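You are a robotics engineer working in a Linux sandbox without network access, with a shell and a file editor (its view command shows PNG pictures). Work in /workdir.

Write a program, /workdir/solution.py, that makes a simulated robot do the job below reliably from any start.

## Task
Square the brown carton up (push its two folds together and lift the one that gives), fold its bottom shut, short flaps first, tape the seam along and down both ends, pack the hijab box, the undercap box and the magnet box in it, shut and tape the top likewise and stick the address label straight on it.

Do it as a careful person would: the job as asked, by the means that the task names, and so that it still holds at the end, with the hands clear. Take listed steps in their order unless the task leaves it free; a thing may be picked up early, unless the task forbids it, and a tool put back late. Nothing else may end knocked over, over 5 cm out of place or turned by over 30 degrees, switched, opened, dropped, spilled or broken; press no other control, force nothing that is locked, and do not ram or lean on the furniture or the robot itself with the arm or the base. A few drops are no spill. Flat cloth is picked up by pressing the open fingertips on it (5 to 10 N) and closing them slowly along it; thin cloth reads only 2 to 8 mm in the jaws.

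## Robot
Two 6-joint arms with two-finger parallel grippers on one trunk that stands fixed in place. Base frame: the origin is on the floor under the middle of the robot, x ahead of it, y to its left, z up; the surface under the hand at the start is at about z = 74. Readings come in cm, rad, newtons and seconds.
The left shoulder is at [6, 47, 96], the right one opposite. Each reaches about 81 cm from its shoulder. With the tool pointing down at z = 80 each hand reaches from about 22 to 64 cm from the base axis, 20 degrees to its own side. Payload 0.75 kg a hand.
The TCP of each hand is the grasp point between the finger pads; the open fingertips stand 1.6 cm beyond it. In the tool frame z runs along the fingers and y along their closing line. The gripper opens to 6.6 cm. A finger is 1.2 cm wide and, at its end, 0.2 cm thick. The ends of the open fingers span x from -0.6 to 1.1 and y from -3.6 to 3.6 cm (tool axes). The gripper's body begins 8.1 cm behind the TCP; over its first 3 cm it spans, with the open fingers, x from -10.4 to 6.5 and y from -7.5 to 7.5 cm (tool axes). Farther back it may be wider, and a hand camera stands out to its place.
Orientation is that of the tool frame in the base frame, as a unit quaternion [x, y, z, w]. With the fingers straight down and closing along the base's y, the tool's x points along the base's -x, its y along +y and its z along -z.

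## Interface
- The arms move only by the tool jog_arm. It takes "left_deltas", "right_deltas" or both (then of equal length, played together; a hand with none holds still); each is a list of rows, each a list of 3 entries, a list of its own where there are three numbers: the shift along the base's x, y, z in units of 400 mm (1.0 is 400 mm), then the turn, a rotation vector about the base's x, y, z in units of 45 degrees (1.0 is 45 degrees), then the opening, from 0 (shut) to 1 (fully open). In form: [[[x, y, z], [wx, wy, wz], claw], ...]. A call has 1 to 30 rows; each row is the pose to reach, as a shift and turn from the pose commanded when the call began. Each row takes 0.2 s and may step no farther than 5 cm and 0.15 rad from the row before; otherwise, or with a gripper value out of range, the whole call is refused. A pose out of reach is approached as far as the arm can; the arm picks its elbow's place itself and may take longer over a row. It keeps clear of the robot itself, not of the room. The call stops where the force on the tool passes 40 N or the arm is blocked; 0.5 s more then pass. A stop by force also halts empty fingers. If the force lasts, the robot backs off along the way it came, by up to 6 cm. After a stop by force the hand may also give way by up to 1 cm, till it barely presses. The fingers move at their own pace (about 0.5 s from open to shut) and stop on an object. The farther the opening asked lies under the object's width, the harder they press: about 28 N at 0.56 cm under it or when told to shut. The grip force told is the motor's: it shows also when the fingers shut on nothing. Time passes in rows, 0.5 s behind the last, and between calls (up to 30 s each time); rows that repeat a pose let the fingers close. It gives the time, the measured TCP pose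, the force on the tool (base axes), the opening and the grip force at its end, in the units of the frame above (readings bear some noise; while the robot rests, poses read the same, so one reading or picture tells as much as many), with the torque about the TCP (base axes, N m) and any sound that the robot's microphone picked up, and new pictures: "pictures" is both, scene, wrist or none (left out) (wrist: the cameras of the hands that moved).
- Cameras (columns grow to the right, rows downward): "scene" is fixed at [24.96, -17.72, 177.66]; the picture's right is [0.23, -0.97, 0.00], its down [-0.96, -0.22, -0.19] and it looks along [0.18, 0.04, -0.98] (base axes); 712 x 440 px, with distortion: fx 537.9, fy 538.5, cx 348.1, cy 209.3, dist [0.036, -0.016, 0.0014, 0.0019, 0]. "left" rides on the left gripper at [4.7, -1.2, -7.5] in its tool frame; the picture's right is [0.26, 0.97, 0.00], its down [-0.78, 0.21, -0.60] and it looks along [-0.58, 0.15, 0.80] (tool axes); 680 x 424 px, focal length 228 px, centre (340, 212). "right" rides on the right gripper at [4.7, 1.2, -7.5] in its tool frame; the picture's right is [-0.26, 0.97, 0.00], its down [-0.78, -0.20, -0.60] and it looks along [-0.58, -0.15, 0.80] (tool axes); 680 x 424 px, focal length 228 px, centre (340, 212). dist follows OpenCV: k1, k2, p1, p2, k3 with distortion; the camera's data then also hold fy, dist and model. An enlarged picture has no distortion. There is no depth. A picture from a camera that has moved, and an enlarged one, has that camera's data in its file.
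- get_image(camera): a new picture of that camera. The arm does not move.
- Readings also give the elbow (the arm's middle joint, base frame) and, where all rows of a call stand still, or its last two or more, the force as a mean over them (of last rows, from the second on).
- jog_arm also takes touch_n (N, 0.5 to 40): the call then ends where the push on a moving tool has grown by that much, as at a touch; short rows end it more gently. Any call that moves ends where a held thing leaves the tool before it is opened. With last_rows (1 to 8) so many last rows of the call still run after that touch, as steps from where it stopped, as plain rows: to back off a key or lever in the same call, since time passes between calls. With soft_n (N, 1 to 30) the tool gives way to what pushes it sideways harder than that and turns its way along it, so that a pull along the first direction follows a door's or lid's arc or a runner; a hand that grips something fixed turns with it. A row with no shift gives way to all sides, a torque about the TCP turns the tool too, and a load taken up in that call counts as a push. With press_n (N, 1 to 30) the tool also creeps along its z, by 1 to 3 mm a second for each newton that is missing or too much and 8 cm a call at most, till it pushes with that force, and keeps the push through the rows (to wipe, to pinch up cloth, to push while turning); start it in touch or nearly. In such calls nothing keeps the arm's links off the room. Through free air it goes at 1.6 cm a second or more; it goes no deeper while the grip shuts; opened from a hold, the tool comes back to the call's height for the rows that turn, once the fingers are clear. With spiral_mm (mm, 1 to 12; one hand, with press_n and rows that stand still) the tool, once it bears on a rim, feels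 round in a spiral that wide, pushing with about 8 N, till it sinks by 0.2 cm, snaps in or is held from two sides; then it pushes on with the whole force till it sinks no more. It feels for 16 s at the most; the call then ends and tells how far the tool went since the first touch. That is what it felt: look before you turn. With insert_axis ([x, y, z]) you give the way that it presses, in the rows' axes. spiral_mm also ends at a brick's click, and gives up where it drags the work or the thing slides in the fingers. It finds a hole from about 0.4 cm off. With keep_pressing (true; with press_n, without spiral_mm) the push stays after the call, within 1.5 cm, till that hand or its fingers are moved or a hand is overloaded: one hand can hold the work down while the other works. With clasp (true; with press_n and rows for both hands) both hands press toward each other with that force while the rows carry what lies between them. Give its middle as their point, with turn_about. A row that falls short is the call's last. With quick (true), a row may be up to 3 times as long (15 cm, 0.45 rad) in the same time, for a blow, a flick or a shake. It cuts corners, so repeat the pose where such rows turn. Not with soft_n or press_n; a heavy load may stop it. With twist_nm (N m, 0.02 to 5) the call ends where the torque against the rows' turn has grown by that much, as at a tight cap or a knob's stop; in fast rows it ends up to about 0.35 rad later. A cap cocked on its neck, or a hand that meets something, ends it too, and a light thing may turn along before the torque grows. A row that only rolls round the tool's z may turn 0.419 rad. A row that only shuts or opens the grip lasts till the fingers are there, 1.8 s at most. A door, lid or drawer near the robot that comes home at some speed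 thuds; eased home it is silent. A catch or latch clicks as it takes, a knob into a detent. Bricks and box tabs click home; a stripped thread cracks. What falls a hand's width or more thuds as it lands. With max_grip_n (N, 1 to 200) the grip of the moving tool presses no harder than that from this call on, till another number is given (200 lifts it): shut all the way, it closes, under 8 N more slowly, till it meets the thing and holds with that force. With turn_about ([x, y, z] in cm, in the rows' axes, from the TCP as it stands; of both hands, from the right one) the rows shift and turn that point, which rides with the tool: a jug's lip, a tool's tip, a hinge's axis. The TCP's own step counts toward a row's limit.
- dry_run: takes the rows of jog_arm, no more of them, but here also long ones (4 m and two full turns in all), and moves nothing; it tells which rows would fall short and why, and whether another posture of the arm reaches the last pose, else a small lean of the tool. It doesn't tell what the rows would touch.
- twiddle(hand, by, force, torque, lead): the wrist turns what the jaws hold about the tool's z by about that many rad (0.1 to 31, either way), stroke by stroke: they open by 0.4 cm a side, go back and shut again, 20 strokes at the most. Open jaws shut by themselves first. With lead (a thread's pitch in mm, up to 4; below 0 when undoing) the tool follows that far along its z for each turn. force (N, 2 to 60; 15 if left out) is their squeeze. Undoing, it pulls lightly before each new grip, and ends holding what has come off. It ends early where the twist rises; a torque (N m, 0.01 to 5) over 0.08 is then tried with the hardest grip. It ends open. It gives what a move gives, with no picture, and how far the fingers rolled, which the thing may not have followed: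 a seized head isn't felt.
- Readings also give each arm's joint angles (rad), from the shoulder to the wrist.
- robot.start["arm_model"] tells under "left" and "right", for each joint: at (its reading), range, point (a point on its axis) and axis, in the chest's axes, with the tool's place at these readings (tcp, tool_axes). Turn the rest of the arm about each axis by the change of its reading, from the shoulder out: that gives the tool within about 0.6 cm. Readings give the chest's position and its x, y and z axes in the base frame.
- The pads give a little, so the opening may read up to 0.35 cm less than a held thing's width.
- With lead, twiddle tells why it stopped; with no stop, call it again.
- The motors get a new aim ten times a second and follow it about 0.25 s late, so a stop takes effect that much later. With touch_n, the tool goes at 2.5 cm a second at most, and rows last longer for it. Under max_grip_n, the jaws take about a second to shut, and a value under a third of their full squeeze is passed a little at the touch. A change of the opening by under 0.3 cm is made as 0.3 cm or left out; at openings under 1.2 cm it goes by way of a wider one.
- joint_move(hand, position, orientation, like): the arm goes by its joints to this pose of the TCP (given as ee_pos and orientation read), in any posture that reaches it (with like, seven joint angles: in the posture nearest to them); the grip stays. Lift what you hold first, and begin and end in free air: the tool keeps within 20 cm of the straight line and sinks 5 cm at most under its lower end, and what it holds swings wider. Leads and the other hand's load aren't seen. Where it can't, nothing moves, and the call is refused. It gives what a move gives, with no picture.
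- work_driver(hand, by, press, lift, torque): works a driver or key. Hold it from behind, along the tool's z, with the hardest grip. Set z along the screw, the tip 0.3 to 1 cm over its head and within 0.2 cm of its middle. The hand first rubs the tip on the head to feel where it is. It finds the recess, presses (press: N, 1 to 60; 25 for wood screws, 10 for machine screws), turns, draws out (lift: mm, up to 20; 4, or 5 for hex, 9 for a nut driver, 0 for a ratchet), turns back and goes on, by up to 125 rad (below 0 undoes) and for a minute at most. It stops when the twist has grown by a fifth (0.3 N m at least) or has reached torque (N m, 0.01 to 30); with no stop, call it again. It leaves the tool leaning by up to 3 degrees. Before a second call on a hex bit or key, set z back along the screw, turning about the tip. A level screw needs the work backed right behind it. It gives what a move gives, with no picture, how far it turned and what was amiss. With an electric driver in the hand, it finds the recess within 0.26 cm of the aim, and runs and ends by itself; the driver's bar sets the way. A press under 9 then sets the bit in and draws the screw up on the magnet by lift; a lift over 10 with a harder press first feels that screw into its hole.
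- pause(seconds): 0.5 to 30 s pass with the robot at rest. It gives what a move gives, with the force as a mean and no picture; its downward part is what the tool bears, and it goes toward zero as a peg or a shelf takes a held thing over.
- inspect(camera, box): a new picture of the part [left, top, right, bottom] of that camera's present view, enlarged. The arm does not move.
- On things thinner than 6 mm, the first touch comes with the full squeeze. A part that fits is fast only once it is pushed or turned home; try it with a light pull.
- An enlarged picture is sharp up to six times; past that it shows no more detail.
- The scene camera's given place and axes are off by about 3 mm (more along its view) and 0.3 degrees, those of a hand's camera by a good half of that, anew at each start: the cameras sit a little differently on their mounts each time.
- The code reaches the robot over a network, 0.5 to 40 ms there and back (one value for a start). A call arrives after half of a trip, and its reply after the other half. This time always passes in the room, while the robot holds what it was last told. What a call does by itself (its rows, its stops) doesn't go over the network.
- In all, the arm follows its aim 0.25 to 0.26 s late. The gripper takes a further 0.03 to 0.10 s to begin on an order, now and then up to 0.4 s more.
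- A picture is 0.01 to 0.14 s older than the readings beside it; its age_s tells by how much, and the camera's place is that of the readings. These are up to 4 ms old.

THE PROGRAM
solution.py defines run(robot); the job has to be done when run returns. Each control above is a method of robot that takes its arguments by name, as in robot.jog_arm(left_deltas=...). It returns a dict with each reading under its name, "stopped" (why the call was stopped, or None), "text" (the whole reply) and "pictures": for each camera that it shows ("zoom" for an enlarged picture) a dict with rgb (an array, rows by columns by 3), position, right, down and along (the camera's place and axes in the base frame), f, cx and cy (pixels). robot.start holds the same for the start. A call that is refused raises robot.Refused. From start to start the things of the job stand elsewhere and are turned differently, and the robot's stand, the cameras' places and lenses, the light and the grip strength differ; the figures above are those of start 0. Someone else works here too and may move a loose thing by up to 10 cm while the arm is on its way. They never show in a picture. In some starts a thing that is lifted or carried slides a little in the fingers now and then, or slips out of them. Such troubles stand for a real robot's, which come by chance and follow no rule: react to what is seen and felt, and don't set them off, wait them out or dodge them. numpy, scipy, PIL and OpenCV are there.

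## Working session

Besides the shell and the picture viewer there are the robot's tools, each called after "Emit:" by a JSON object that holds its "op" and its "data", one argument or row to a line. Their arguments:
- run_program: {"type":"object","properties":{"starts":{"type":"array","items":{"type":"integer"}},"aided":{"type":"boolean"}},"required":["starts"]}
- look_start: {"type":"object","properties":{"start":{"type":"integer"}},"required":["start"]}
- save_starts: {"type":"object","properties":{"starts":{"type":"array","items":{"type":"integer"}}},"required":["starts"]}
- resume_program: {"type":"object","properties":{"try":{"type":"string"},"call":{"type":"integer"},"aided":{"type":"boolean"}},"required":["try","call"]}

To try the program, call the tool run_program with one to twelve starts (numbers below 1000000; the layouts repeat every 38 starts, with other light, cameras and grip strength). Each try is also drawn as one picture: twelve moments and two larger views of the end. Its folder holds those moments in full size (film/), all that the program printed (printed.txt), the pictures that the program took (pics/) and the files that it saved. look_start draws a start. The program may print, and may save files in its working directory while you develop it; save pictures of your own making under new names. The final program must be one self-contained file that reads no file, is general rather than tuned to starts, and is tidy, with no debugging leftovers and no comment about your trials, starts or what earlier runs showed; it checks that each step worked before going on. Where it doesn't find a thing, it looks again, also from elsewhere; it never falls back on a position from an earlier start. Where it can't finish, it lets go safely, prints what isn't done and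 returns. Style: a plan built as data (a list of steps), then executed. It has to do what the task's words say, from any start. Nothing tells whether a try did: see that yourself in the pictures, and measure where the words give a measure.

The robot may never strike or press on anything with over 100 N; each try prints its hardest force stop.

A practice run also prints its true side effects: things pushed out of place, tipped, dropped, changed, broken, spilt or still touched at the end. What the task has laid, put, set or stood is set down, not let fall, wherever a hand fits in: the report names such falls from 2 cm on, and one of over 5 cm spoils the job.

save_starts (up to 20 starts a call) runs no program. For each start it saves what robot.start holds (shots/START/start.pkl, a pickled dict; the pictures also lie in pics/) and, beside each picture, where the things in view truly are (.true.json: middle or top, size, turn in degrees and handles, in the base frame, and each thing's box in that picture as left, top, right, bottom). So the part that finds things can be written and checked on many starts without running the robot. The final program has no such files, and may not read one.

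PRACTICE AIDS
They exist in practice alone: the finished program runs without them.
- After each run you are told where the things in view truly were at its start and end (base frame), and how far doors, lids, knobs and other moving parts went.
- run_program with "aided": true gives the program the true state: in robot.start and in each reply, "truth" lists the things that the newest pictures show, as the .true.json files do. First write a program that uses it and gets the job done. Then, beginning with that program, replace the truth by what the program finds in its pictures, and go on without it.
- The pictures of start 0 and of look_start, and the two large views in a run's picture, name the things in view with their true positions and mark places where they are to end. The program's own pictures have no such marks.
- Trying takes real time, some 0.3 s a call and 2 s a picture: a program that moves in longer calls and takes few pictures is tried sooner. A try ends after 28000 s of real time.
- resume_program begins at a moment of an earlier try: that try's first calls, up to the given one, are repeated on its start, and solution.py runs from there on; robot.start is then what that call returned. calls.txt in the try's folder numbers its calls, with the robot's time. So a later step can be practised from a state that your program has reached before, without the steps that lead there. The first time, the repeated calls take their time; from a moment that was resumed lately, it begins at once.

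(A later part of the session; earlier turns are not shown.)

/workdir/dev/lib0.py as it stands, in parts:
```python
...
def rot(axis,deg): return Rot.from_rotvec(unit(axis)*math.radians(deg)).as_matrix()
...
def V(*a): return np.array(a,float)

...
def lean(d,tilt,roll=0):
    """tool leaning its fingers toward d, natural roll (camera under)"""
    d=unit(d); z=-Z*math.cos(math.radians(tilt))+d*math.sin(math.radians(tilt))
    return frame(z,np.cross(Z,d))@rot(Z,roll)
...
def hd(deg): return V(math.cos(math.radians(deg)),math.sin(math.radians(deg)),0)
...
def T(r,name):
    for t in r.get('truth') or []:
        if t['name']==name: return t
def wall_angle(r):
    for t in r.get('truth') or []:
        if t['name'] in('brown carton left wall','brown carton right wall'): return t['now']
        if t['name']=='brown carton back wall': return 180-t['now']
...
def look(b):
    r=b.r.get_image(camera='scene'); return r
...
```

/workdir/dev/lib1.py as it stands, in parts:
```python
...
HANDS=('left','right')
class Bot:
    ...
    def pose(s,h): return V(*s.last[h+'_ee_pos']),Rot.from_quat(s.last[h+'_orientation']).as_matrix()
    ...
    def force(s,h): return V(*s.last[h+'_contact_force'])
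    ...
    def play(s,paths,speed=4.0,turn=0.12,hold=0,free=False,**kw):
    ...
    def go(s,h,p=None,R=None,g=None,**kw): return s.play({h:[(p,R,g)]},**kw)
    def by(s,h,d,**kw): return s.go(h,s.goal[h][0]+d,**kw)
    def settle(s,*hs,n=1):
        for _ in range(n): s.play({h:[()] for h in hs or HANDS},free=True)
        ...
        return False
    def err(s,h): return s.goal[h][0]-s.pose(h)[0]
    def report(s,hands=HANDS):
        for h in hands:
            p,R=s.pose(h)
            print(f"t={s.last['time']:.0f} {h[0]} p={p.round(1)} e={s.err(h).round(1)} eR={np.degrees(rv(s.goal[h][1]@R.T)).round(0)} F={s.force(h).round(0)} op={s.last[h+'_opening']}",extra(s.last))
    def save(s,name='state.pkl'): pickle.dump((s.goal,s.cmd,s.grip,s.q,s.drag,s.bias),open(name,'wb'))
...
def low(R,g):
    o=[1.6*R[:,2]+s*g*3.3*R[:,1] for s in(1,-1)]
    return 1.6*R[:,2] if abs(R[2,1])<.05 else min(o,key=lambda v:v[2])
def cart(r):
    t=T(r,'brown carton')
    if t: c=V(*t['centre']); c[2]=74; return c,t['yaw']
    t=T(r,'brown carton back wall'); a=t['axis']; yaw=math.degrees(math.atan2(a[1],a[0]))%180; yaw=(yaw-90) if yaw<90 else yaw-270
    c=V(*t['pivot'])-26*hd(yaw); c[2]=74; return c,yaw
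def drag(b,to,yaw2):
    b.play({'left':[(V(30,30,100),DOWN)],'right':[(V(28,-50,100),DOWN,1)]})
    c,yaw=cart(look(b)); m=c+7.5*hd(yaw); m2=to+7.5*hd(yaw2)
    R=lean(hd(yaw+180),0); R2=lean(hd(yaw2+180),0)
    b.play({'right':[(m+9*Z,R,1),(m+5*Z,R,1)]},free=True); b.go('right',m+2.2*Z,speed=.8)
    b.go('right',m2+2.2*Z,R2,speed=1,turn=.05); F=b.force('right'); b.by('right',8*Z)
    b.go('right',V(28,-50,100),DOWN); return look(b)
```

Emit:
{"op": "run_program", "data": {
  "starts": [22],
  "aided": true
}}

```text
start 22: the program ran to its end; ended at 67 s after 69 calls; force stops 0; side effects: none; picture: runs/024_start22/film.png
truly, at the start (base frame, cm): brown carton middle [38.6, -7.2, 74.2], turned -85.0 degrees; hijab box middle [48.9, 30.0, 75.9], turned -92.0 degrees; brown carton inside top [34.2, -7.5, 81.8], turned -85.0 degrees; undercap box middle [47.6, 11.6, 75.7], turned 17.0 degrees; magnet box middle [34.1, 22.8, 75.3], turned -104.0 degrees; address label middle [60.0, 24.3, 81.5], turned -60.0 degrees; rung bracket middle [38.3, 40.5, 76.1], turned -90.0 degrees; brown carton left bottom flap middle [29.9, -4.4, 74.8], turned to 0.0 degrees (shut 90.0, open 0.0); brown carton front bottom flap middle [29.8, -7.9, 74.2], turned to 0.0 degrees (shut 90.0, open 0.0); rung bracket middle [44.1, 40.5, 76.1], turned -86.0 degrees; brown carton left wall middle [38.4, -3.7, 74.8], turned to 2.0 degrees (shut 90.0, open 0.0); rung bracket middle [32.5, 40.5, 76.1], turned -94.0 degrees; rung bracket middle [49.9, 40.5, 76.1], turned -94.0 degrees; brown carton back bottom flap middle [31.0, -22.8, 75.1], turned to 0.0 degrees (shut 90.0, open 0.0); brown carton back wall middle [39.9, -22.1, 75.1], turned to 178.0 degrees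 (shut 90.0, open 0.0); rung middle [46.5, 45.7, 75.9], turned 0.0 degrees
truly, at the end (base frame, cm): brown carton middle [45.4, -6.4, 74.2], turned -92.0 degrees; hijab box middle [48.9, 30.0, 75.9], turned -92.0 degrees; brown carton inside top [40.9, -6.2, 81.9], turned -92.0 degrees; undercap box middle [47.6, 11.3, 75.7], turned 14.0 degrees; magnet box middle [34.1, 22.8, 75.3], turned -104.0 degrees; address label middle [60.0, 24.3, 81.5], turned -60.0 degrees; brown carton back wall middle [44.8, -21.4, 75.1], turned to 178.0 degrees (shut 90.0, open 0.0); brown carton back bottom flap middle [35.9, -21.0, 75.1], turned to 0.5 degrees (shut 90.0, open 0.0); brown carton back top flap middle [53.7, -21.7, 75.1], turned to -0.2 degrees (shut 90.0, open 0.0); brown carton front bottom flap middle [36.5, -6.0, 74.2], turned to 0.1 degrees (shut 90.0, open 0.0); brown carton left wall middle [45.5, -2.9, 74.8], turned to 2.0 degrees (shut 90.0, open 0.0); brown carton left bottom flap middle [37.0, -2.6, 74.8], turned to 0.2 degrees (shut 90.0, open 0.0); brown carton front top flap middle [54.3, -6.7, 74.2], turned to 0.7 degrees (shut 90.0, open 0.0); label feeder middle [62.2, 25.6, 77.7], turned -60.0 degrees; brown carton left top flap middle [54.0, -3.2, 74.9], turned to -0.5 degrees (shut 90.0, open 0.0); rung bracket middle [44.1, 40.5, 76.1], turned -86.0 degrees
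truly, parts that move: brown carton left bottom flap turns from 90 (shut) to 0 (open) degrees: 0 at the start, 0 to 0.2 on the way, 0.2 at the end; brown carton front bottom flap turns from 90 (shut) to 0 (open) degrees: 0 at the start, 0 to 0.1 on the way, 0.1 at the end; brown carton left wall turns from 90 (shut) to 0 (open) degrees: 2 at the start, 2 to 7.8 on the way, 2 at the end; brown carton back bottom flap turns from 90 (shut) to 0 (open) degrees: 0 at the start, 0 to 0.5 on the way, 0.5 at the end; brown carton back wall turns from 90 (shut) to 0 (open) degrees: 178 at the start, 172.2 to 178 on the way, 178 at the end; brown carton back top flap turns from 90 (shut) to 0 (open) degrees: 0 at the start, -0.2 to 0 on the way, -0.2 at the end; brown carton front top flap turns from 90 (shut) to 0 (open) degrees: 0 at the start, 0 to 0.7 on the way, 0.7 at the end; brown carton left top flap turns from 90 (shut) to 0 (open) degrees: 0 at the start, -0.5 to 0 on the way, -0.5 at the end
z [ 0.01  0.04 -0.31] [0.07 0.15 0.05]
push a=2.0 t1 c=[42.7, -10.8, 74.3] F[ -9. -10.   9.] e=[-0.3  1.5  0.2]
lift a=2.0 t2 c=[43.2, -10.3, 74.8] F[ -0.  -7. -10.] e=[-0.1  1.5  0.7]
ramp a=7.7 t1 c=[43.9, -9.2, 74.4] F[ -0. -12.  -6.] e=[-0.3  2.4  0.7]
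16 a=7.8 t2 c=[43.0, -10.2, 74.6] F[10. -2. -9.] e=[0.1 0.9 0.5]
shut a=2.0 t4 c=[42.9, -10.4, 75.0] F[10. -2. -7.] e=[0.  1.1 0.5]
30 a=2.0 t8 c=[43.4, -10.8, 76.7] F[ -0. -10.  -8.] e=[-0.4  2.3  0.8]
45 a=2.0 t12 c=[44.1, -10.1, 77.5] F[ -0. -16.  -6.] e=[-0.9  3.3  0.8]
65 a=2.0 t17 c=[45.6, -8.6, 78.4] F[ -5. -23.   1.] e=[-2.1  4.9  0.4]
   STOP stopped in row 4 (left hand): the held thing left the tool; the commanded pose is now the measured one
85 a=2.0 t0 c=[45.4, -6.4, 74.2] F[-4. -2. -1.] e=[0. 0. 0.]
L away a=2.0 t0 c=[45.4, -6.4, 74.2] F[-4. -2. -1.] e=[-0. -0. -0.]
105 a=2.0 t0 c=[45.4, -6.4, 74.2] F[-6. -5.  0.] e=[ 0.1  0.1 -0.1]
back a=2.0 t0 c=[45.4, -6.4, 74.2] F[12.  7. -3.] e=[-0.1  0.   0. ]
120 a=2.0 t0 c=[45.4, -6.4, 74.2] F[-9. -7.  1.] e=[-0.  0. -0.]
back a=2.0 t0 c=[45.4, -6.4, 74.2] F[11.  7. -3.] e=[-0.1  0.   0. ]
free a=2.0 t0 c=[45.4, -6.4, 74.2] F[ 0.  1. -9.] e=[0.  0.1 0.2]
135 a=2.0 t0 c=[45.4, -6.4, 74.2] F[-10.  -9.   2.] e=[-0.1  0.1 -0.1]
back a=2.0 t0 c=[45.4, -6.4, 74.2] F[12.  7. -2.] e=[ 0.1 -0.2  0.1]
free a=2.0 t0 c=[45.4, -6.4, 74.2] F[ 4.  3. -4.] e=[ 0.1 -0.1 -0.1]
150 a=2.0 t0 c=[45.4, -6.4, 74.2] F[-10. -10.   4.] e=[0.1 0.  0. ]
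back a=2.0 t0 c=[45.4, -6.4, 74.2] F[12.  7. -3.] e=[-0.2 -0.   0. ]
free a=2.0 t0 c=[45.4, -6.4, 74.2] F[ 7.  5. -5.] e=[-0.2  0.1  0.2]
```

```bash
cd /workdir; cat > solution.py <<'E'
import sys; sys.path.insert(0,'/workdir/dev')
from lib1 import *
def exact(s,h,tol=.06,n=8):
    es=[]
    for _ in range(n):
        e=s.err(h); es.append(e[2])
        if abs(e[2])<tol: break
        eq=np.linalg.lstsq(jac(h,s.q[h])[:3,:3],e[2]*Z,rcond=None)[0]; eq=np.r_[eq,0,0,0]
        flip=(eq*s.drag[h]<0)&(np.abs(eq)>.001)
        s.drag[h]=np.where(flip,np.sign(eq)*.5,s.drag[h]); s.bias[h]=s.bias[h]+eq*1.0
        s.play({h:[()]})
    return V(*es)
def run(robot):
    b=Bot(robot); log=open('log.txt','w')
    for L in [(40,-90,0,-.3),(34,-90,0,-.3),(30,0,0.6,-.3)]:
      line=f"{L}"
      for rh in(.85,.95,1.05,1.15,1.25):
        (ll,lr,lg,lh),(rl,rr,rg)=L,(20,90,.6)
        r=drag(b,V(41,-14,74),-90)
        c,yaw=cart(r); u=hd(yaw); n=np.cross(Z,u); A=c-11*u-2*n; C=c+26*u-2*n
        RL=lean(u,ll,lr); RR=lean(-u,rl,rr); a=A-1.0*u-low(RL,lg); cc=C+1.2*u-low(RR,rg)
        b.play({'left':[(a+7*Z,RL,lg),(a+1.5*Z,RL,lg)],'right':[(cc+7*Z,RR,rg),(cc+1.5*Z,RR,rg)]},free=True)
        b.settle()
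        b.play({h:[(b.goal[h][0]-2.1*Z,None,None)] for h in HANDS},speed=.6)
        pL=b.pose('left')[0]; pR=b.pose('right')[0]
        b.play({'left':[(pL+lh*Z,RL,None)],'right':[(pR+rh*Z,RR,None)]},speed=.7)
        for k in range(3): b.by('right',-.65*u); print(exact(b,'right'),file=log)
        b.by('right',-.8*u,speed=.7)
        zl,zr=b.pose('left')[0][2]-pL[2],b.pose('right')[0][2]-pR[2]
        b.by('right',-1*u,speed=.7)
        b.by('right',3*Z-.3*u,speed=.6); res='no'
        for k in range(7):
            r=look(b); e=-b.err('right')@u
            if (wall_angle(r) or 0)>4: res='POP'; break
            if e<.5: res='slip'; break
            if e>4.2 or k==6: break
            b.by('right',-.7*u,speed=.6)
        line+=f" | {zl:.2f},{zr:.2f} {res} e{e:.1f} F{b.force('right')@u:.0f}"
        b.play({'left':[(pL+.3*Z,None,None),(pL-1*u+8*Z,None,None)],'right':[(pR+1*u+1*Z,None,None),(pR+1*u+8*Z,None,None)]},speed=1.5)
      print(line)
E
```

```text
(no output)
```

Emit:
{"op": "run_program", "data": {
  "starts": [22],
  "aided": true
}}

```text
start 22: the program ran to its end; ended at 536 s after 489 calls; force stops 0; side effects: none; picture: runs/025_start22/film.png
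truly, at the start (base frame, cm): brown carton middle [38.6, -7.2, 74.2], turned -85.0 degrees; hijab box middle [48.9, 30.0, 75.9], turned -92.0 degrees; brown carton inside top [34.2, -7.5, 81.8], turned -85.0 degrees; undercap box middle [47.6, 11.6, 75.7], turned 17.0 degrees; magnet box middle [34.1, 22.8, 75.3], turned -104.0 degrees; address label middle [60.0, 24.3, 81.5], turned -60.0 degrees; rung bracket middle [38.3, 40.5, 76.1], turned -90.0 degrees; brown carton left bottom flap middle [29.9, -4.4, 74.8], turned to 0.0 degrees (shut 90.0, open 0.0); brown carton front bottom flap middle [29.8, -7.9, 74.2], turned to 0.0 degrees (shut 90.0, open 0.0); rung bracket middle [44.1, 40.5, 76.1], turned -86.0 degrees; brown carton left wall middle [38.4, -3.7, 74.8], turned to 2.0 degrees (shut 90.0, open 0.0); rung bracket middle [32.5, 40.5, 76.1], turned -94.0 degrees; rung bracket middle [49.9, 40.5, 76.1], turned -94.0 degrees; brown carton back bottom flap middle [31.0, -22.8, 75.1], turned to 0.0 degrees (shut 90.0, open 0.0); brown carton back wall middle [39.9, -22.1, 75.1], turned to 178.0 degrees (shut 90.0, open 0.0); rung middle [46.5, 45.7, 75.9], turned 0.0 degrees
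truly, at the end (base frame, cm): brown carton middle [41.5, -13.0, 74.2], turned -91.0 degrees; hijab box middle [48.9, 30.0, 75.9], turned -92.0 degrees; brown carton inside top [37.1, -12.9, 81.8], turned -91.0 degrees; undercap box middle [50.6, 13.2, 75.7], turned 9.0 degrees; magnet box middle [34.1, 22.8, 75.3], turned -104.0 degrees; address label middle [60.0, 24.3, 81.5], turned -60.0 degrees; brown carton left wall middle [41.6, -9.5, 74.8], turned to 2.0 degrees (shut 90.0, open 0.0); brown carton right wall middle [41.1, -31.5, 74.4], turned to 2.0 degrees (shut 90.0, open 0.0); brown carton left bottom flap middle [33.1, -9.3, 74.8], turned to 0.2 degrees (shut 90.0, open 0.0); brown carton right bottom flap middle [32.6, -31.3, 74.4], turned to -0.0 degrees (shut 90.0, open 0.0); brown carton back wall middle [41.2, -28.0, 75.1], turned to 178.0 degrees (shut 90.0, open 0.0); brown carton left top flap middle [50.1, -9.7, 74.8], turned to 0.0 degrees (shut 90.0, open 0.0); brown carton right top flap middle [49.6, -31.7, 74.4], turned to 0.0 degrees (shut 90.0, open 0.0); brown carton back bottom flap middle [32.3, -27.8, 75.1], turned to 0.3 degrees (shut 90.0, open 0.0); brown carton front bottom flap middle [32.6, -12.8, 74.2], turned to 0.1 degrees (shut 90.0, open 0.0); brown carton back top flap middle [50.0, -28.2, 75.1], turned to 0.3 degrees (shut 90.0, open 0.0)
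truly, parts that move: brown carton left bottom flap turns from 90 (shut) to 0 (open) degrees: 0 at the start, 0 to 0.2 on the way, 0.2 at the end; brown carton front bottom flap turns from 90 (shut) to 0 (open) degrees: 0 at the start, 0 to 0.1 on the way, 0.1 at the end; brown carton left wall turns from 90 (shut) to 0 (open) degrees: 2 at the start, 2 to 13.1 on the way, 2 at the end; brown carton back bottom flap turns from 90 (shut) to 0 (open) degrees: 0 at the start, 0 to 0.3 on the way, 0.3 at the end; brown carton back wall turns from 90 (shut) to 0 (open) degrees: 178 at the start, 166.9 to 178 on the way, 178 at the end; brown carton back top flap turns from 90 (shut) to 0 (open) degrees: 0 at the start, 0 to 0.3 on the way, 0.3 at the end; brown carton front top flap turns from 90 (shut) to 0 (open) degrees: 0 at the start, 0 to 0.3 on the way, 0.2 at the end; brown carton left top flap turns from 90 (shut) to 0 (open) degrees: 0 at the start, 0 to 0.1 on the way, 0 at the end
(40, -90, 0, -0.3) | -0.16,0.84 POP e2.5 F15 | 0.01,0.99 no e3.1 F22 | 0.01,0.97 POP e3.9 F23 | -0.06,1.20 slip e-0.1 F2 | -0.12,1.28 slip e-0.1 F-0
(34, -90, 0, -0.3) | -0.02,0.90 POP e2.5 F14 | -0.08,0.96 POP e2.1 F15 | 0.05,1.11 POP e4.2 F25 | -0.07,1.18 slip e0.1 F0 | -0.03,1.33 slip e-0.1 F-1
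(30, 0, 0.6, -0.3) | 0.49,0.94 slip e-0.0 F0 | 0.00,1.03 no e3.9 F25 | 0.01,0.86 POP e3.9 F24 | 0.01,1.15 slip e-0.1 F2 | 0.04,1.29 slip e-0.1 F1
```

```bash
cd /workdir; head -15 $(ls -d runs/*|tail -1)/log.txt
```

```text
[-0.07 -0.13 -0.03]
[-0.02]
[0.02]
[-0.07 -0.07 -0.05]
[-0.01]
[-0.05]
[0.1  0.02]
[-0.13 -0.14 -0.15 -0.13 -0.06  0.03]
[ 0.16  0.18  0.19  0.18 -0.1  -0.1  -0.1  -0.1 ]
[0.02]
[-0.02]
[0.]
[0.13 0.06 0.04]
[-0.06 -0.08 -0.08 -0.08 -0.1  -0.1  -0.06  0.12]
[0.14 0.14 0.13 0.01]
```

```bash
cd /workdir; python3 - <<'E'
import re
s=open('dev/lib1.py').read()
a=s.index("    def exact("); e=s.index("    def err(")
s=s[:a]+'''    def exact(s,h,axis=Z,tol=.06,n=8):
        for _ in range(n):
            e=s.err(h)@axis
            if abs(e)<tol: return True
            eq=np.r_[np.linalg.solve(jac(h,s.q[h])[:3,:3],e*axis),0,0,0]
            flip=(eq*s.drag[h]<0)&(np.abs(eq)>.001)
            s.drag[h]=np.where(flip,np.sign(eq)*.5,s.drag[h]); s.bias[h]=s.bias[h]+eq
            s.play({h:[()]})
        return False
'''+s[e:]
open('dev/lib1.py','w').write(s)
E
cat > dev/x_open.py <<'E'
from lib1 import *
def rep(b,tag):
      r=look(b); t=T(r,'brown carton')
      print(tag,f"a={wall_angle(r)} t{t and t['tilt']} c={t and t['centre']} F{b.force('right').round(0)} e={b.err('right').round(1)}"); return r
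def square(b,tops=(105,120,135,150)):
  r=drag(b,V(41,-13,74),-90)
  for rh in[.88,.8,.96,.88]:
    c,yaw=cart(r); u=hd(yaw); n=np.cross(Z,u); A=c-11*u-1*n; C=c+26*u-1*n
    RL=lean(u,36,-90); RR=lean(-u,20,90); a=A-1*u-low(RL,0); cc=C+1.2*u-low(RR,.6)
    b.play({'left':[(a+7*Z,RL,0),(a+1.5*Z,RL,0)],'right':[(cc+7*Z,RR,.6),(cc+1.5*Z,RR,.6)]},free=True)
    b.settle()
    b.play({h:[(b.goal[h][0]-2.1*Z,None,None)] for h in HANDS},speed=.6)
    pL=b.pose('left')[0]; pR=b.pose('right')[0]
    b.play({'left':[(pL-.3*Z,)],'right':[(pR+rh*Z,)]},speed=.7)
    for k in range(3): b.by('right',-.65*u); b.exact('right')
    b.by('right',-1.8*u,speed=.7)
    rep(b,'push'); C0=b.pose('right')[0]; B=C0-15*u-.52*Z
    arc=lambda th,pre: B+(15-pre)*(u*math.cos(math.radians(th))+Z*math.sin(math.radians(th)))
    b.go('right',arc(14,1.8),speed=.6)
    b.go('right',arc(14,0)-4*u,speed=.6); r=rep(b,'ramp')
    if wall_angle(r)>5: break
    b.play({'left':[(pL+.5*Z,),(pL-1*u+8*Z,)],'right':[(pR+1*Z,),(pR+1*u+8*Z,)]},speed=1.5); r=look(b)
  b.go('right',arc(18,1.2),speed=.8); rep(b,18)
  for th in(30,45,65,82):
      b.play({'right':[(arc(t,.9),) for t in range(th-10,th+1,5)]},speed=1.5); rep(b,th)
  b.play({'left':[(b.goal['left'][0]-2*u+1*Z,),(b.goal['left'][0]-14*u+14*Z,)]}); rep(b,'L away')
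  for top in tops:
      b.play({'right':[(arc(t,.6),) for t in range(90,top+1,5)]},speed=1.5); rep(b,top)
      b.play({'right':[(arc(t,.3),) for t in range(top,89,-5)]},speed=1.5); rep(b,'back')
      b.by('right',1.5*Z+1*u); rep(b,'free'); b.save(f's{top}.pkl'); b.by('right',-1.5*Z-1*u)
E
```

```text
(no output)
```

```bash
cd /workdir; cat > solution.py <<'E'
import sys; sys.path.insert(0,'/workdir/dev')
from x_open import *
def run(robot):
    square(Bot(robot))
E
```

```text
(no output)
```

Emit:
{"op": "run_program", "data": {
  "starts": [22],
  "aided": true
}}

```text
start 22: the program ran to its end; ended at 65 s after 68 calls; force stops 0; side effects: none; picture: runs/026_start22/film.png
truly, at the start (base frame, cm): brown carton middle [38.6, -7.2, 74.2], turned -85.0 degrees; hijab box middle [48.9, 30.0, 75.9], turned -92.0 degrees; brown carton inside top [34.2, -7.5, 81.8], turned -85.0 degrees; undercap box middle [47.6, 11.6, 75.7], turned 17.0 degrees; magnet box middle [34.1, 22.8, 75.3], turned -104.0 degrees; address label middle [60.0, 24.3, 81.5], turned -60.0 degrees; rung bracket middle [38.3, 40.5, 76.1], turned -90.0 degrees; brown carton left bottom flap middle [29.9, -4.4, 74.8], turned to 0.0 degrees (shut 90.0, open 0.0); brown carton front bottom flap middle [29.8, -7.9, 74.2], turned to 0.0 degrees (shut 90.0, open 0.0); rung bracket middle [44.1, 40.5, 76.1], turned -86.0 degrees; brown carton left wall middle [38.4, -3.7, 74.8], turned to 2.0 degrees (shut 90.0, open 0.0); rung bracket middle [32.5, 40.5, 76.1], turned -94.0 degrees; rung bracket middle [49.9, 40.5, 76.1], turned -94.0 degrees; brown carton back bottom flap middle [31.0, -22.8, 75.1], turned to 0.0 degrees (shut 90.0, open 0.0); brown carton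 back wall middle [39.9, -22.1, 75.1], turned to 178.0 degrees (shut 90.0, open 0.0); rung middle [46.5, 45.7, 75.9], turned 0.0 degrees
truly, at the end (base frame, cm): brown carton middle [42.2, -2.3, 74.2], turned -92.0 degrees; hijab box middle [48.9, 30.0, 75.9], turned -92.0 degrees; brown carton inside top [37.7, -2.1, 81.8], turned -92.0 degrees; undercap box middle [48.8, 13.0, 75.7], turned 2.0 degrees; magnet box middle [34.1, 22.8, 75.3], turned -104.0 degrees; address label middle [60.0, 24.3, 81.5], turned -60.0 degrees; brown carton back wall middle [41.6, -15.9, 80.9], turned to 155.2 degrees (shut 90.0, open 0.0); brown carton back bottom flap middle [32.8, -15.5, 80.9], turned to 0.0 degrees (shut 90.0, open 0.0); brown carton back top flap middle [50.5, -16.2, 80.9], turned to 0.0 degrees (shut 90.0, open 0.0); brown carton left wall middle [42.4, 2.0, 77.7], turned to 24.8 degrees (shut 90.0, open 0.0); brown carton left bottom flap middle [33.9, 2.4, 77.7], turned to 0.0 degrees (shut 90.0, open 0.0); brown carton left top flap middle [50.8, 1.7, 77.7], turned to 0.0 degrees (shut 90.0, open 0.0); brown carton front bottom flap middle [33.3, -1.9, 74.2], turned to 0.1 degrees (shut 90.0, open 0.0); brown carton front top flap middle [51.1, -2.6, 74.2], turned to 0.2 degrees (shut 90.0, open 0.0); label feeder middle [62.2, 25.6, 77.7], turned -60.0 degrees; rung bracket middle [38.3, 40.5, 76.1], turned -90.0 degrees
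truly, parts that move: brown carton left bottom flap turns from 90 (shut) to 0 (open) degrees: 0 at the start, 0 to 0 on the way, 0 at the end; brown carton front bottom flap turns from 90 (shut) to 0 (open) degrees: 0 at the start, 0 to 0.1 on the way, 0.1 at the end; brown carton left wall turns from 90 (shut) to 0 (open) degrees: 2 at the start, 2 to 76.1 on the way, 24.8 at the end; brown carton back bottom flap turns from 90 (shut) to 0 (open) degrees: 0 at the start, 0 to 0 on the way, 0 at the end; brown carton back wall turns from 90 (shut) to 0 (open) degrees: 178 at the start, 103.9 to 178 on the way, 155.2 at the end; brown carton back top flap turns from 90 (shut) to 0 (open) degrees: 0 at the start, 0 to 0 on the way, 0 at the end; brown carton front top flap turns from 90 (shut) to 0 (open) degrees: 0 at the start, 0 to 0.2 on the way, 0.2 at the end; brown carton left top flap turns from 90 (shut) to 0 (open) degrees: 0 at the start, 0 to 0 on the way, 0 at the end
push a=2.0 t0 c=[41.2, -10.0, 74.2] F[-6. -6.  3.] e=[-0.2  0.9 -0. ]
ramp a=12.9 t0 c=[42.1, -8.8, 74.2] F[ -1. -12.  -7.] e=[-0.7  2.6  0.3]
18 a=7.5 t4 c=[42.0, -9.5, 74.9] F[11. -1. -8.] e=[-0.2  1.   0. ]
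30 a=6.8 t8 c=[42.0, -9.5, 75.7] F[ 0. -6. -7.] e=[-0.4  1.5  0.2]
45 a=11.9 t11 c=[42.2, -9.0, 76.2] F[  0. -11.  -6.] e=[-0.9  2.4  0.2]
65 a=57.7 t0 c=[42.0, -9.3, 74.2] F[ 1. -4. -5.] e=[-0.5  1.1  0. ]
82 a=76.1 t0 c=[42.1, -9.4, 74.2] F[-10.  -9.  10.] e=[-0.9  0.8 -0.7]
L away a=75.9 t0 c=[42.1, -9.3, 74.2] F[-10.  -9.   9.] e=[-0.9  0.6 -0.7]
105 a=26.19999999999999 t0 c=[42.2, -2.3, 74.2] F[-10.  -8.   1.] e=[-0.4  0.1  0.2]
back a=26.19999999999999 t0 c=[42.2, -2.3, 74.2] F[12.  7. -4.] e=[-0.3  0.3  0.2]
free a=26.19999999999999 t0 c=[42.2, -2.3, 74.2] F[ 9.  5. -5.] e=[-0.3  0.4  0.3]
120 a=26.19999999999999 t0 c=[42.2, -2.3, 74.2] F[-9. -8.  1.] e=[-0.3  0.1  0.3]
back a=26.19999999999999 t0 c=[42.2, -2.3, 74.2] F[11.  7. -2.] e=[-0.5  0.2  0.1]
free a=26.19999999999999 t0 c=[42.2, -2.3, 74.2] F[ 4.  1. -6.] e=[-0.4  0.2  0.3]
135 a=26.19999999999999 t0 c=[42.2, -2.3, 74.2] F[-9. -9.  2.] e=[-0.4  0.2  0.2]
back a=26.19999999999999 t0 c=[42.2, -2.3, 74.2] F[12.  8. -2.] e=[-0.6  0.2  0.2]
free a=26.19999999999999 t0 c=[42.2, -2.3, 74.2] F[ 7.  4. -5.] e=[-0.5  0.2  0.3]
150 a=24.80000000000001 t0 c=[42.2, -2.3, 74.2] F[-10.  -9.   3.] e=[-0.3  0.3  0.3]
back a=24.80000000000001 t0 c=[42.2, -2.3, 74.2] F[11.  7. -3.] e=[-0.5  0.2  0.1]
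free a=24.80000000000001 t0 c=[42.2, -2.3, 74.2] F[ 2.  0. -8.] e=[-0.3  0.4  0.4]
```

```bash
cd /workdir; python3 - <<'E'
s=open('dev/x_open.py').read()
a=s.index("  b.go('right',arc(18,1.2)")
s=s[:a]+'''  for th,pre in((25,2.8),(40,2.2),(60,1.4),(75,1.3),(86,1.3)):
      b.go('right',arc(th,pre)-.5*u,speed=1.2); rep(b,th)
  b.play({'left':[(b.goal['left'][0]-2*u+1*Z,),(b.goal['left'][0]-14*u+14*Z,)]}); rep(b,'L away')
  for top in tops:
      b.play({'right':[(arc(t,1.3),) for t in range(95,top+1,5)]},speed=1.5); rep(b,top)
      for t in range(top-10,79,-10): b.go('right',arc(t,0),speed=1.5); rep(b,f'back{t}')
      b.by('right',1.5*Z+1*u); rep(b,'free'); b.save(f's{top}.pkl')
'''
s=s.replace("tops=(105,120,135,150)","tops=(135,)")
open('dev/x_open.py','w').write(s)
E
```

```text
(no output)
```

Emit:
{"op": "run_program", "data": {
  "starts": [22],
  "aided": true
}}

```text
start 22: the program ran to its end; ended at 42 s after 46 calls; force stops 0; side effects: none; picture: runs/027_start22/film.png
truly, at the start (base frame, cm): brown carton middle [38.6, -7.2, 74.2], turned -85.0 degrees; hijab box middle [48.9, 30.0, 75.9], turned -92.0 degrees; brown carton inside top [34.2, -7.5, 81.8], turned -85.0 degrees; undercap box middle [47.6, 11.6, 75.7], turned 17.0 degrees; magnet box middle [34.1, 22.8, 75.3], turned -104.0 degrees; address label middle [60.0, 24.3, 81.5], turned -60.0 degrees; rung bracket middle [38.3, 40.5, 76.1], turned -90.0 degrees; brown carton left bottom flap middle [29.9, -4.4, 74.8], turned to 0.0 degrees (shut 90.0, open 0.0); brown carton front bottom flap middle [29.8, -7.9, 74.2], turned to 0.0 degrees (shut 90.0, open 0.0); rung bracket middle [44.1, 40.5, 76.1], turned -86.0 degrees; brown carton left wall middle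 [38.4, -3.7, 74.8], turned to 2.0 degrees (shut 90.0, open 0.0); rung bracket middle [32.5, 40.5, 76.1], turned -94.0 degrees; rung bracket middle [49.9, 40.5, 76.1], turned -94.0 degrees; brown carton back bottom flap middle [31.0, -22.8, 75.1], turned to 0.0 degrees (shut 90.0, open 0.0); brown carton back wall middle [39.9, -22.1, 75.1], turned to 178.0 degrees (shut 90.0, open 0.0); rung middle [46.5, 45.7, 75.9], turned 0.0 degrees
truly, at the end (base frame, cm): brown carton middle [41.7, -12.7, 74.2], turned -89.0 degrees; hijab box middle [48.9, 30.0, 75.9], turned -92.0 degrees; undercap box middle [47.6, 11.6, 75.7], turned 17.0 degrees; magnet box middle [34.1, 22.8, 75.3], turned -104.0 degrees; address label middle [60.0, 24.3, 81.5], turned -60.0 degrees; brown carton back wall middle [41.7, -14.8, 89.4], turned to 98.4 degrees (shut 90.0, open 0.0); brown carton right wall middle [41.9, -24.9, 81.8], turned to 81.6 degrees (shut 90.0, open 0.0); brown carton back bottom flap middle [32.9, -15.0, 89.4], turned to 0.0 degrees (shut 90.0, open 0.0); brown carton right bottom flap middle [33.4, -25.1, 81.7], turned to -0.0 degrees (shut 90.0, open 0.0); brown carton back top flap middle [50.6, -14.7, 89.4], turned to 0.0 degrees (shut 90.0, open 0.0); brown carton right top flap middle [50.4, -24.8, 81.7], turned to 0.0 degrees (shut 90.0, open 0.0); brown carton left wall middle [41.6, -2.6, 81.8], turned to 81.6 degrees (shut 90.0, open 0.0); brown carton left bottom flap middle [33.1, -2.7, 81.8], turned to 0.0 degrees (shut 90.0, open 0.0); brown carton left top flap middle [50.1, -2.4, 81.8], turned to 0.0 degrees (shut 90.0, open 0.0); brown carton front bottom flap middle [32.8, -12.8, 74.2], turned to 0.1 degrees (shut 90.0, open 0.0); brown carton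 front top flap middle [50.6, -12.5, 74.2], turned to 0.3 degrees (shut 90.0, open 0.0)
truly, parts that move: brown carton left bottom flap turns from 90 (shut) to 0 (open) degrees: 0 at the start, 0 to 0 on the way, 0 at the end; brown carton front bottom flap turns from 90 (shut) to 0 (open) degrees: 0 at the start, 0 to 0.1 on the way, 0.1 at the end; brown carton left wall turns from 90 (shut) to 0 (open) degrees: 2 at the start, 2 to 135 on the way, 81.6 at the end; brown carton back bottom flap turns from 90 (shut) to 0 (open) degrees: 0 at the start, 0 to 0 on the way, 0 at the end; brown carton back wall turns from 90 (shut) to 0 (open) degrees: 178 at the start, 45 to 178 on the way, 98.4 at the end; brown carton back top flap turns from 90 (shut) to 0 (open) degrees: 0 at the start, 0 to 0 on the way, 0 at the end; brown carton front top flap turns from 90 (shut) to 0 (open) degrees: 0 at the start, 0 to 0.3 on the way, 0.3 at the end; brown carton left top flap turns from 90 (shut) to 0 (open) degrees: 0 at the start, 0 to 0 on the way, 0 at the end
push a=2.0 t0 c=[41.1, -10.8, 74.2] F[-9. -9.  8.] e=[-0.2  1.3  0. ]
ramp a=12.7 t0 c=[41.5, -10.4, 74.2] F[  0. -17.  -5.] e=[-1.   3.5  0.3]
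25 a=19.4 t0 c=[41.6, -10.4, 74.2] F[ -1. -14.  -6.] e=[-1.   3.   0.1]
40 a=33.1 t0 c=[41.6, -10.3, 74.2] F[ -1. -12.  -3.] e=[-1.   2.6 -0.1]
60 a=54.6 t0 c=[41.7, -10.4, 74.3] F[ -3. -10.   3.] e=[-1.2  1.8 -0.4]
75 a=70.2 t1 c=[41.8, -10.4, 74.3] F[-10. -13.  17.] e=[-1.3  1.6 -0.9]
86 a=84.9 t1 c=[41.8, -10.4, 74.3] F[-8. -8. 17.] e=[-1.1  0.5 -1.4]
L away a=84.5 t0 c=[41.8, -10.4, 74.2] F[-6. -8. 18.] e=[-1.1  0.4 -1.4]
135 a=135.0 t0 c=[42.5, -12.4, 74.2] F[-11. -13.  20.] e=[-1.   0.  -1.3]
back125 a=130.9 t0 c=[41.8, -12.6, 74.2] F[12.  9. -4.] e=[-0.4  0.   0.6]
back115 a=121.4 t0 c=[41.8, -12.6, 74.2] F[11.  9. -2.] e=[-0.3 -0.1  0.5]
back105 a=111.0 t0 c=[41.8, -12.6, 74.2] F[12.  8. -2.] e=[-0.3 -0.1  0.2]
back95 a=100.7 t0 c=[41.8, -12.6, 74.2] F[11.  7.  0.] e=[-0.4  0.  -0. ]
back85 a=90.7 t0 c=[41.8, -12.6, 74.2] F[10.  6.  2.] e=[-0.4  0.  -0.3]
free a=81.8 t0 c=[41.7, -12.7, 74.2] F[-0.  1. -7.] e=[-0.3  0.2  0.3]
```

```bash
cd /workdir; cat > dev/t1.py <<'E'
import sys; sys.path.insert(0,'/workdir/dev')
from lib1 import *
for m in (V(40,-10,86),):
  for h,d in(('left',-Y),('right',Y)):
    for sgn in(1,-1):
        q=ik(h,m-11.3*d-1.6*lean(d,65)[:,2],lean(d,65))[0]; print(h,sgn)
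        for ph in range(0,181,30):
            t=25*math.cos(math.radians(ph)); R=rot(Y,sgn*ph)@lean(d,90-t)
            for k in range(1): q,s=ik(h,m-11.3*d-1.6*R[:,2],R,q)
            print('  ',ph,q,round(s,1))
E
python3 dev/t1.py
```

```text
left 1
   0 [ 0.66  0.62  1.77  1.73  0.81 -2.3 ] 17.7
   30 [ 0.59  0.74  1.62  1.61  1.06 -1.75] 14.7
   60 [ 0.57  0.84  1.62  1.81  1.25 -1.42] 14.6
   90 [ 0.62  0.83  1.77  2.12  1.27 -1.12] 17.7
   120 [ 0.69  0.72  1.92  2.34  1.09 -0.7 ] 21.1
   150 [ 0.71  0.6   1.92  2.19  0.8  -0.03] 21.0
   180 [0.66 0.62 1.77 1.73 0.81 0.85] 17.7
left -1
   0 [ 0.66  0.62  1.77  1.73  0.81 -2.3 ] 17.7
   30 [ 0.71  0.6   1.92  2.19  0.8  -3.17] 21.0
   60 [ 0.69  0.72  1.92  2.34  1.09 -3.84] 21.1
   90 [ 0.62  0.83  1.77  2.12  1.27 -4.26] 17.7
   120 [ 0.57  0.84  1.62  1.81  1.25 -4.56] 14.6
   150 [ 0.59  0.74  1.62  1.61  1.06 -4.89] 14.7
   180 [ 0.66  0.62  1.77  1.73  0.81 -5.44] 17.7
right 1
   0 [ 0.18  0.45  2.13  1.47  1.11 -2.51] 26.0
   30 [ 0.15  0.58  1.96  1.34  1.33 -1.97] 22.1
   60 [ 0.12  0.71  1.94  1.46  1.51 -1.59] 21.5
   90 [ 0.12  0.73  2.08  1.68  1.53 -1.24] 24.9
   120 [ 0.15  0.61  2.26  1.87  1.37 -0.79] 29.3
   150 [ 0.19  0.45  2.28  1.79  1.12 -0.13] 29.9
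   180 [0.18 0.45 2.13 1.47 1.11 0.63] 26.0
right -1
   0 [ 0.18  0.45  2.13  1.47  1.11 -2.51] 26.0
   30 [ 0.19  0.45  2.28  1.79  1.12 -3.27] 29.9
   60 [ 0.15  0.61  2.26  1.87  1.37 -3.93] 29.3
   90 [ 0.12  0.73  2.08  1.68  1.53 -4.38] 24.9
   120 [ 0.12  0.71  1.94  1.46  1.51 -4.73] 21.5
   150 [ 0.15  0.58  1.96  1.34  1.33 -5.11] 22.1
   180 [ 0.18  0.45  2.13  1.47  1.11 -5.65] 26.0
```

```bash
cd /workdir; python3 - <<'E'
s=open('dev/x_open.py').read()
a=s.index("  for th,pre in((25")
s=s[:a]+'''  b.play({'right':[(arc(th,pre)-.5*u,) for th,pre in((25,2.8),(40,2.2),(60,1.4),(75,1.3),(86,1.3))]},speed=1.2)
  b.play({'left':[(b.goal['left'][0]-2*u+1*Z,),(b.goal['left'][0]-14*u+14*Z,)]})
  b.play({'right':[(arc(t,1.3),) for t in range(95,144,4)]},speed=1.5); rep(b,143)
  b.play({'right':[(arc(t,0),) for t in range(130,89,-10)]+[(arc(85,-1.5),),(arc(80,-6),)]},speed=1.5)
  home(b); return rep(b,'free')
def home(b):
    b.play({'left':[(V(28,25,104),lean(-Y,30),.6)],'right':[(V(28,-42,104),lean(Y,10),.6)]})
def parts(r):
    o={}
    for t in r.get('truth') or []:
        if t['name'].startswith('brown'): o[t['name'][13:] or 'front wall']=t
    return o
def show(r,tag=''):
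    p=parts(r); print(tag,' '.join(f"{''.join(w[0] for w in k.split())}={t['now']:.0f}" for k,t in sorted(p.items()) if 'now' in t),[(k[0],t['centre']) for k,t in p.items() if k.endswith('wall')][:2],[(t['yaw'],t['tilt']) for k,t in p.items() if k=='front wall'])
def clasp(m,u,ph,pre,t0=25,off=0):
    """both hands' poses round the middle m"""
    o={}
    for h,d in(('left',u),('right',-u)):
        R=rot(-u,ph)@lean(d,90-t0*math.cos(math.radians(ph))); o[h]=(m-(11.35-pre)*d-1.6*R[:,2],R,1)
    return o
def both(b,ws,**kw): return b.play({h:[w[h] for w in ws] for h in HANDS},**kw)
def standup(b,r,to):
    c,yaw=cart(r); u=hd(yaw); m=c+7.85*Z
    both(b,[clasp(m+14*Z,u,0,-6),clasp(m,u,0,-2)],free=True); b.settle()
    both(b,[clasp(m,u,0,1.8)],speed=1); b.report()
    hi=V(*to[:2],74+16.3)
    both(b,[clasp(m+8*Z,u,0,1.8),clasp(hi,-Y,0,1.8)],speed=2); show(look(b),'lift')
    both(b,[clasp(hi,-Y,ph,1.8) for ph in range(10,91,10)]); show(look(b),'turned'); b.report()
    lo=V(*to[:2],74+12.5)
    both(b,[clasp(lo,-Y,90,1.8)],speed=1); b.report()
    both(b,[clasp(lo,-Y,90,-3)],speed=1.5); show(look(b),'let go')
    both(b,[clasp(lo+14*Z,-Y,0,-8)])
E='''
s=s[:-3] if s.endswith("E='") else s
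open('dev/x_open.py','w').write(s.replace("\nE=","\n"))
E
tail -3 dev/x_open.py; cat > solution.py <<'E'
import sys; sys.path.insert(0,'/workdir/dev')
from x_open import *
def run(robot):
    b=Bot(robot); r=square(b); standup(b,r,(39,-8)); home(b); show(look(b)); b.save()
E
```

```text
    both(b,[clasp(lo,-Y,90,1.8)],speed=1); b.report()
    both(b,[clasp(lo,-Y,90,-3)],speed=1.5); show(look(b),'let go')
    both(b,[clasp(lo+14*Z,-Y,0,-8)])
```

Emit:
{"op": "run_program", "data": {
  "starts": [22],
  "aided": true
}}

```text
start 22: the program ran to its end; ended at 79 s after 66 calls; force stops 1, the hardest at 40 N; side effects: swap carton left top is still touched; picture: runs/028_start22/film.png
truly, at the start (base frame, cm): brown carton middle [38.6, -7.2, 74.2], turned -85.0 degrees; hijab box middle [48.9, 30.0, 75.9], turned -92.0 degrees; brown carton inside top [34.2, -7.5, 81.8], turned -85.0 degrees; undercap box middle [47.6, 11.6, 75.7], turned 17.0 degrees; magnet box middle [34.1, 22.8, 75.3], turned -104.0 degrees; address label middle [60.0, 24.3, 81.5], turned -60.0 degrees; rung bracket middle [38.3, 40.5, 76.1], turned -90.0 degrees; brown carton left bottom flap middle [29.9, -4.4, 74.8], turned to 0.0 degrees (shut 90.0, open 0.0); brown carton front bottom flap middle [29.8, -7.9, 74.2], turned to 0.0 degrees (shut 90.0, open 0.0); rung bracket middle [44.1, 40.5, 76.1], turned -86.0 degrees; brown carton left wall middle [38.4, -3.7, 74.8], turned to 2.0 degrees (shut 90.0, open 0.0); rung bracket middle [32.5, 40.5, 76.1], turned -94.0 degrees; rung bracket middle [49.9, 40.5, 76.1], turned -94.0 degrees; brown carton back bottom flap middle [31.0, -22.8, 75.1], turned to 0.0 degrees (shut 90.0, open 0.0); brown carton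 back wall middle [39.9, -22.1, 75.1], turned to 178.0 degrees (shut 90.0, open 0.0); rung middle [46.5, 45.7, 75.9], turned 0.0 degrees
truly, at the end (base frame, cm): brown carton middle [28.1, -29.5, 89.6], turned -15.0 degrees; hijab box middle [48.9, 30.0, 75.9], turned -92.0 degrees; undercap box middle [49.6, 12.8, 75.7], turned 19.0 degrees; magnet box middle [34.1, 22.8, 75.3], turned -104.0 degrees; address label middle [60.0, 24.3, 81.5], turned -60.0 degrees; brown carton right top flap middle [30.9, -41.2, 102.6], turned to 0.0 degrees (shut 90.0, open 0.0); brown carton back top flap middle [26.9, -46.7, 93.8], turned to -0.0 degrees (shut 90.0, open 0.0); brown carton right wall middle [37.6, -38.4, 98.2], turned to 69.1 degrees (shut 90.0, open 0.0); brown carton back wall middle [33.9, -43.7, 89.1], turned to 110.9 degrees (shut 90.0, open 0.0); brown carton right bottom flap middle [44.3, -35.5, 93.8], turned to -0.0 degrees (shut 90.0, open 0.0); brown carton front top flap middle [21.1, -32.4, 94.2], turned to -1.1 degrees (shut 90.0, open 0.0); brown carton back bottom flap middle [40.9, -40.8, 84.5], turned to -0.8 degrees (shut 90.0, open 0.0); brown carton left top flap middle [17.8, -37.7, 85.0], turned to 1.5 degrees (shut 90.0, open 0.0); brown carton left wall middle [24.4, -34.9, 80.5], turned to 69.1 degrees (shut 90.0, open 0.0); brown carton front bottom flap middle [35.1, -26.6, 84.9], turned to 0.9 degrees (shut 90.0, open 0.0)
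truly, parts that move: brown carton left bottom flap turns from 90 (shut) to 0 (open) degrees: 0 at the start, 0 to 1.5 on the way, 1.4 at the end; brown carton front bottom flap turns from 90 (shut) to 0 (open) degrees: 0 at the start, 0 to 4.7 on the way, 0.9 at the end; brown carton left wall turns from 90 (shut) to 0 (open) degrees: 2 at the start, 2 to 135 on the way, 69.1 at the end; brown carton back bottom flap turns from 90 (shut) to 0 (open) degrees: 0 at the start, -1.4 to 0 on the way, -0.8 at the end; brown carton back wall turns from 90 (shut) to 0 (open) degrees: 178 at the start, 45 to 178 on the way, 110.9 at the end; brown carton back top flap turns from 90 (shut) to 0 (open) degrees: 0 at the start, 0 to 0 on the way, -0 at the end; brown carton front top flap turns from 90 (shut) to 0 (open) degrees: 0 at the start, -4.3 to 0.7 on the way, -1.1 at the end; brown carton left top flap turns from 90 (shut) to 0 (open) degrees: 0 at the start, 0 to 1.5 on the way, 1.5 at the end
push a=2.0 t0 c=[41.3, -9.8, 74.2] F[-8. -2.  5.] e=[-0.1  0.3 -0.1]
ramp a=2.0 t0 c=[41.3, -9.5, 74.2] F[-5. -2. -2.] e=[-0.3  0.2  0. ]
push a=2.0 t1 c=[41.8, -8.6, 74.3] F[-10. -10.  10.] e=[-0.5  1.5  0.1]
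ramp a=10.8 t0 c=[42.8, -7.6, 74.2] F[ -6. -15.  -1.] e=[-0.8  2.9  0.6]
   STOP stopped in row 14 (right hand): the force on the tool passed its limit at 40 N (the readings are from after the stop); the commanded pose is now the m
143 a=135.0 t0 c=[43.9, -9.0, 74.2] F[6. 5. 1.] e=[0. 0. 0.]
free a=83.8 t66 c=[38.1, -36.6, 86.1] F[9. 1. 2.] e=[ 0.1 -0.1 -1. ]
   WARN right [-0.08  0.8   0.82  0.51  2.28 -2.31] 2.9
   WARN left [ 1.55  1.44  0.2  -1.13  1.21  1.48] -11.9
   WARN left [ 1.54  1.44  0.2  -1.13  1.2   1.47] -12.3
t=70 l p=[ 24.6 -16.4  97.6] e=[  3.2 -16.4 -15.1] eR=[-8. -3. 16.] F=[-2. 17.  0.] op=6.59 
t=70 r p=[ 42.6 -38.5  98.8] e=[  5.8  -1.9 -16.3] eR=[ 9.  7. 15.] F=[19. -1. -2.] op=6.59 
   WARN left [ 1.51  1.41  0.2  -1.11  1.18  1.43] -13.3
lift bbf=-1 btf=0 bw=98 ftf=1 lbf=1 ltf=0 lw=82 rbf=-0 rtf=0 rw=82 [('f', [36.7, -18.7, 91.5]), ('r', [44.7, -27.7, 99.3])] [(-11.0, 78)]
   WARN left [ 0.65  0.52  1.78 -4.67  0.84  4.21] 17.9
turned bbf=-1 btf=0 bw=98 ftf=1 lbf=1 ltf=0 lw=82 rbf=-0 rtf=0 rw=82 [('f', [36.6, -18.7, 91.4]), ('r', [44.7, -27.7, 99.2])] [(-10.0, 78)]
t=71 l p=[ 24.6 -16.5 100.4] e=[ 14.4  19.6 -10.2] eR=[-67.  66. -13.] F=[ 0.  2. -5.] op=6.59 right hand out of reach, approached as far as the arm can: row 1 (row 1: joint 5 at its end (1 is at the shoulder); short by 0.6 cm and 0.105 rad)
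t=71 r p=[ 42.7 -38.3 100.9] e=[ -3.7  19.1 -10.6] eR=[-16.  91. -71.] F=[ 4.  0. -8.] op=6.59 right hand out of reach, approached as far as the arm can: row 1 (row 1: joint 5 at its end (1 is at the shoulder); short by 0.6 cm and 0.105 rad)
   WARN left [ 0.63  0.72  1.84 -4.17  1.25  5.2 ] 19.3
t=73 l p=[ 24.5 -16.4  97.4] e=[ 14.5  19.5 -10.9] eR=[-65.  66. -14.] F=[ 0. -7.  4.] op=6.59 
t=73 r p=[ 42.3 -38.2  98.1] e=[ -3.3  19.  -11.6] eR=[-18.  94. -70.] F=[2. 1. 7.] op=6.59 
   WARN left [ 0.6   0.79  1.85 -4.17  1.29  5.14] 19.5
let go bbf=-1 btf=0 bw=108 fbf=5 ftf=-4 ltf=0 lw=72 rbf=-0 rtf=0 rw=72 [('f', [37.0, -20.7, 90.4]), ('r', [44.1, -32.1, 97.7])] [(-25.0, 89)]
   WARN left [ 0.51  0.72  1.93 -4.29  1.33  5.04] 21.4
   WARN left [ 0.45  0.09  1.97 -5.03  0.97  4.44] 22.3
 bbf=-1 btf=-0 bw=111 fbf=1 ftf=-1 ltf=2 lw=69 rbf=-0 rtf=0 rw=69 [('f', [28.1, -29.5, 89.6]), ('r', [37.6, -38.4, 98.2])] [(-15.0, 109)]
```

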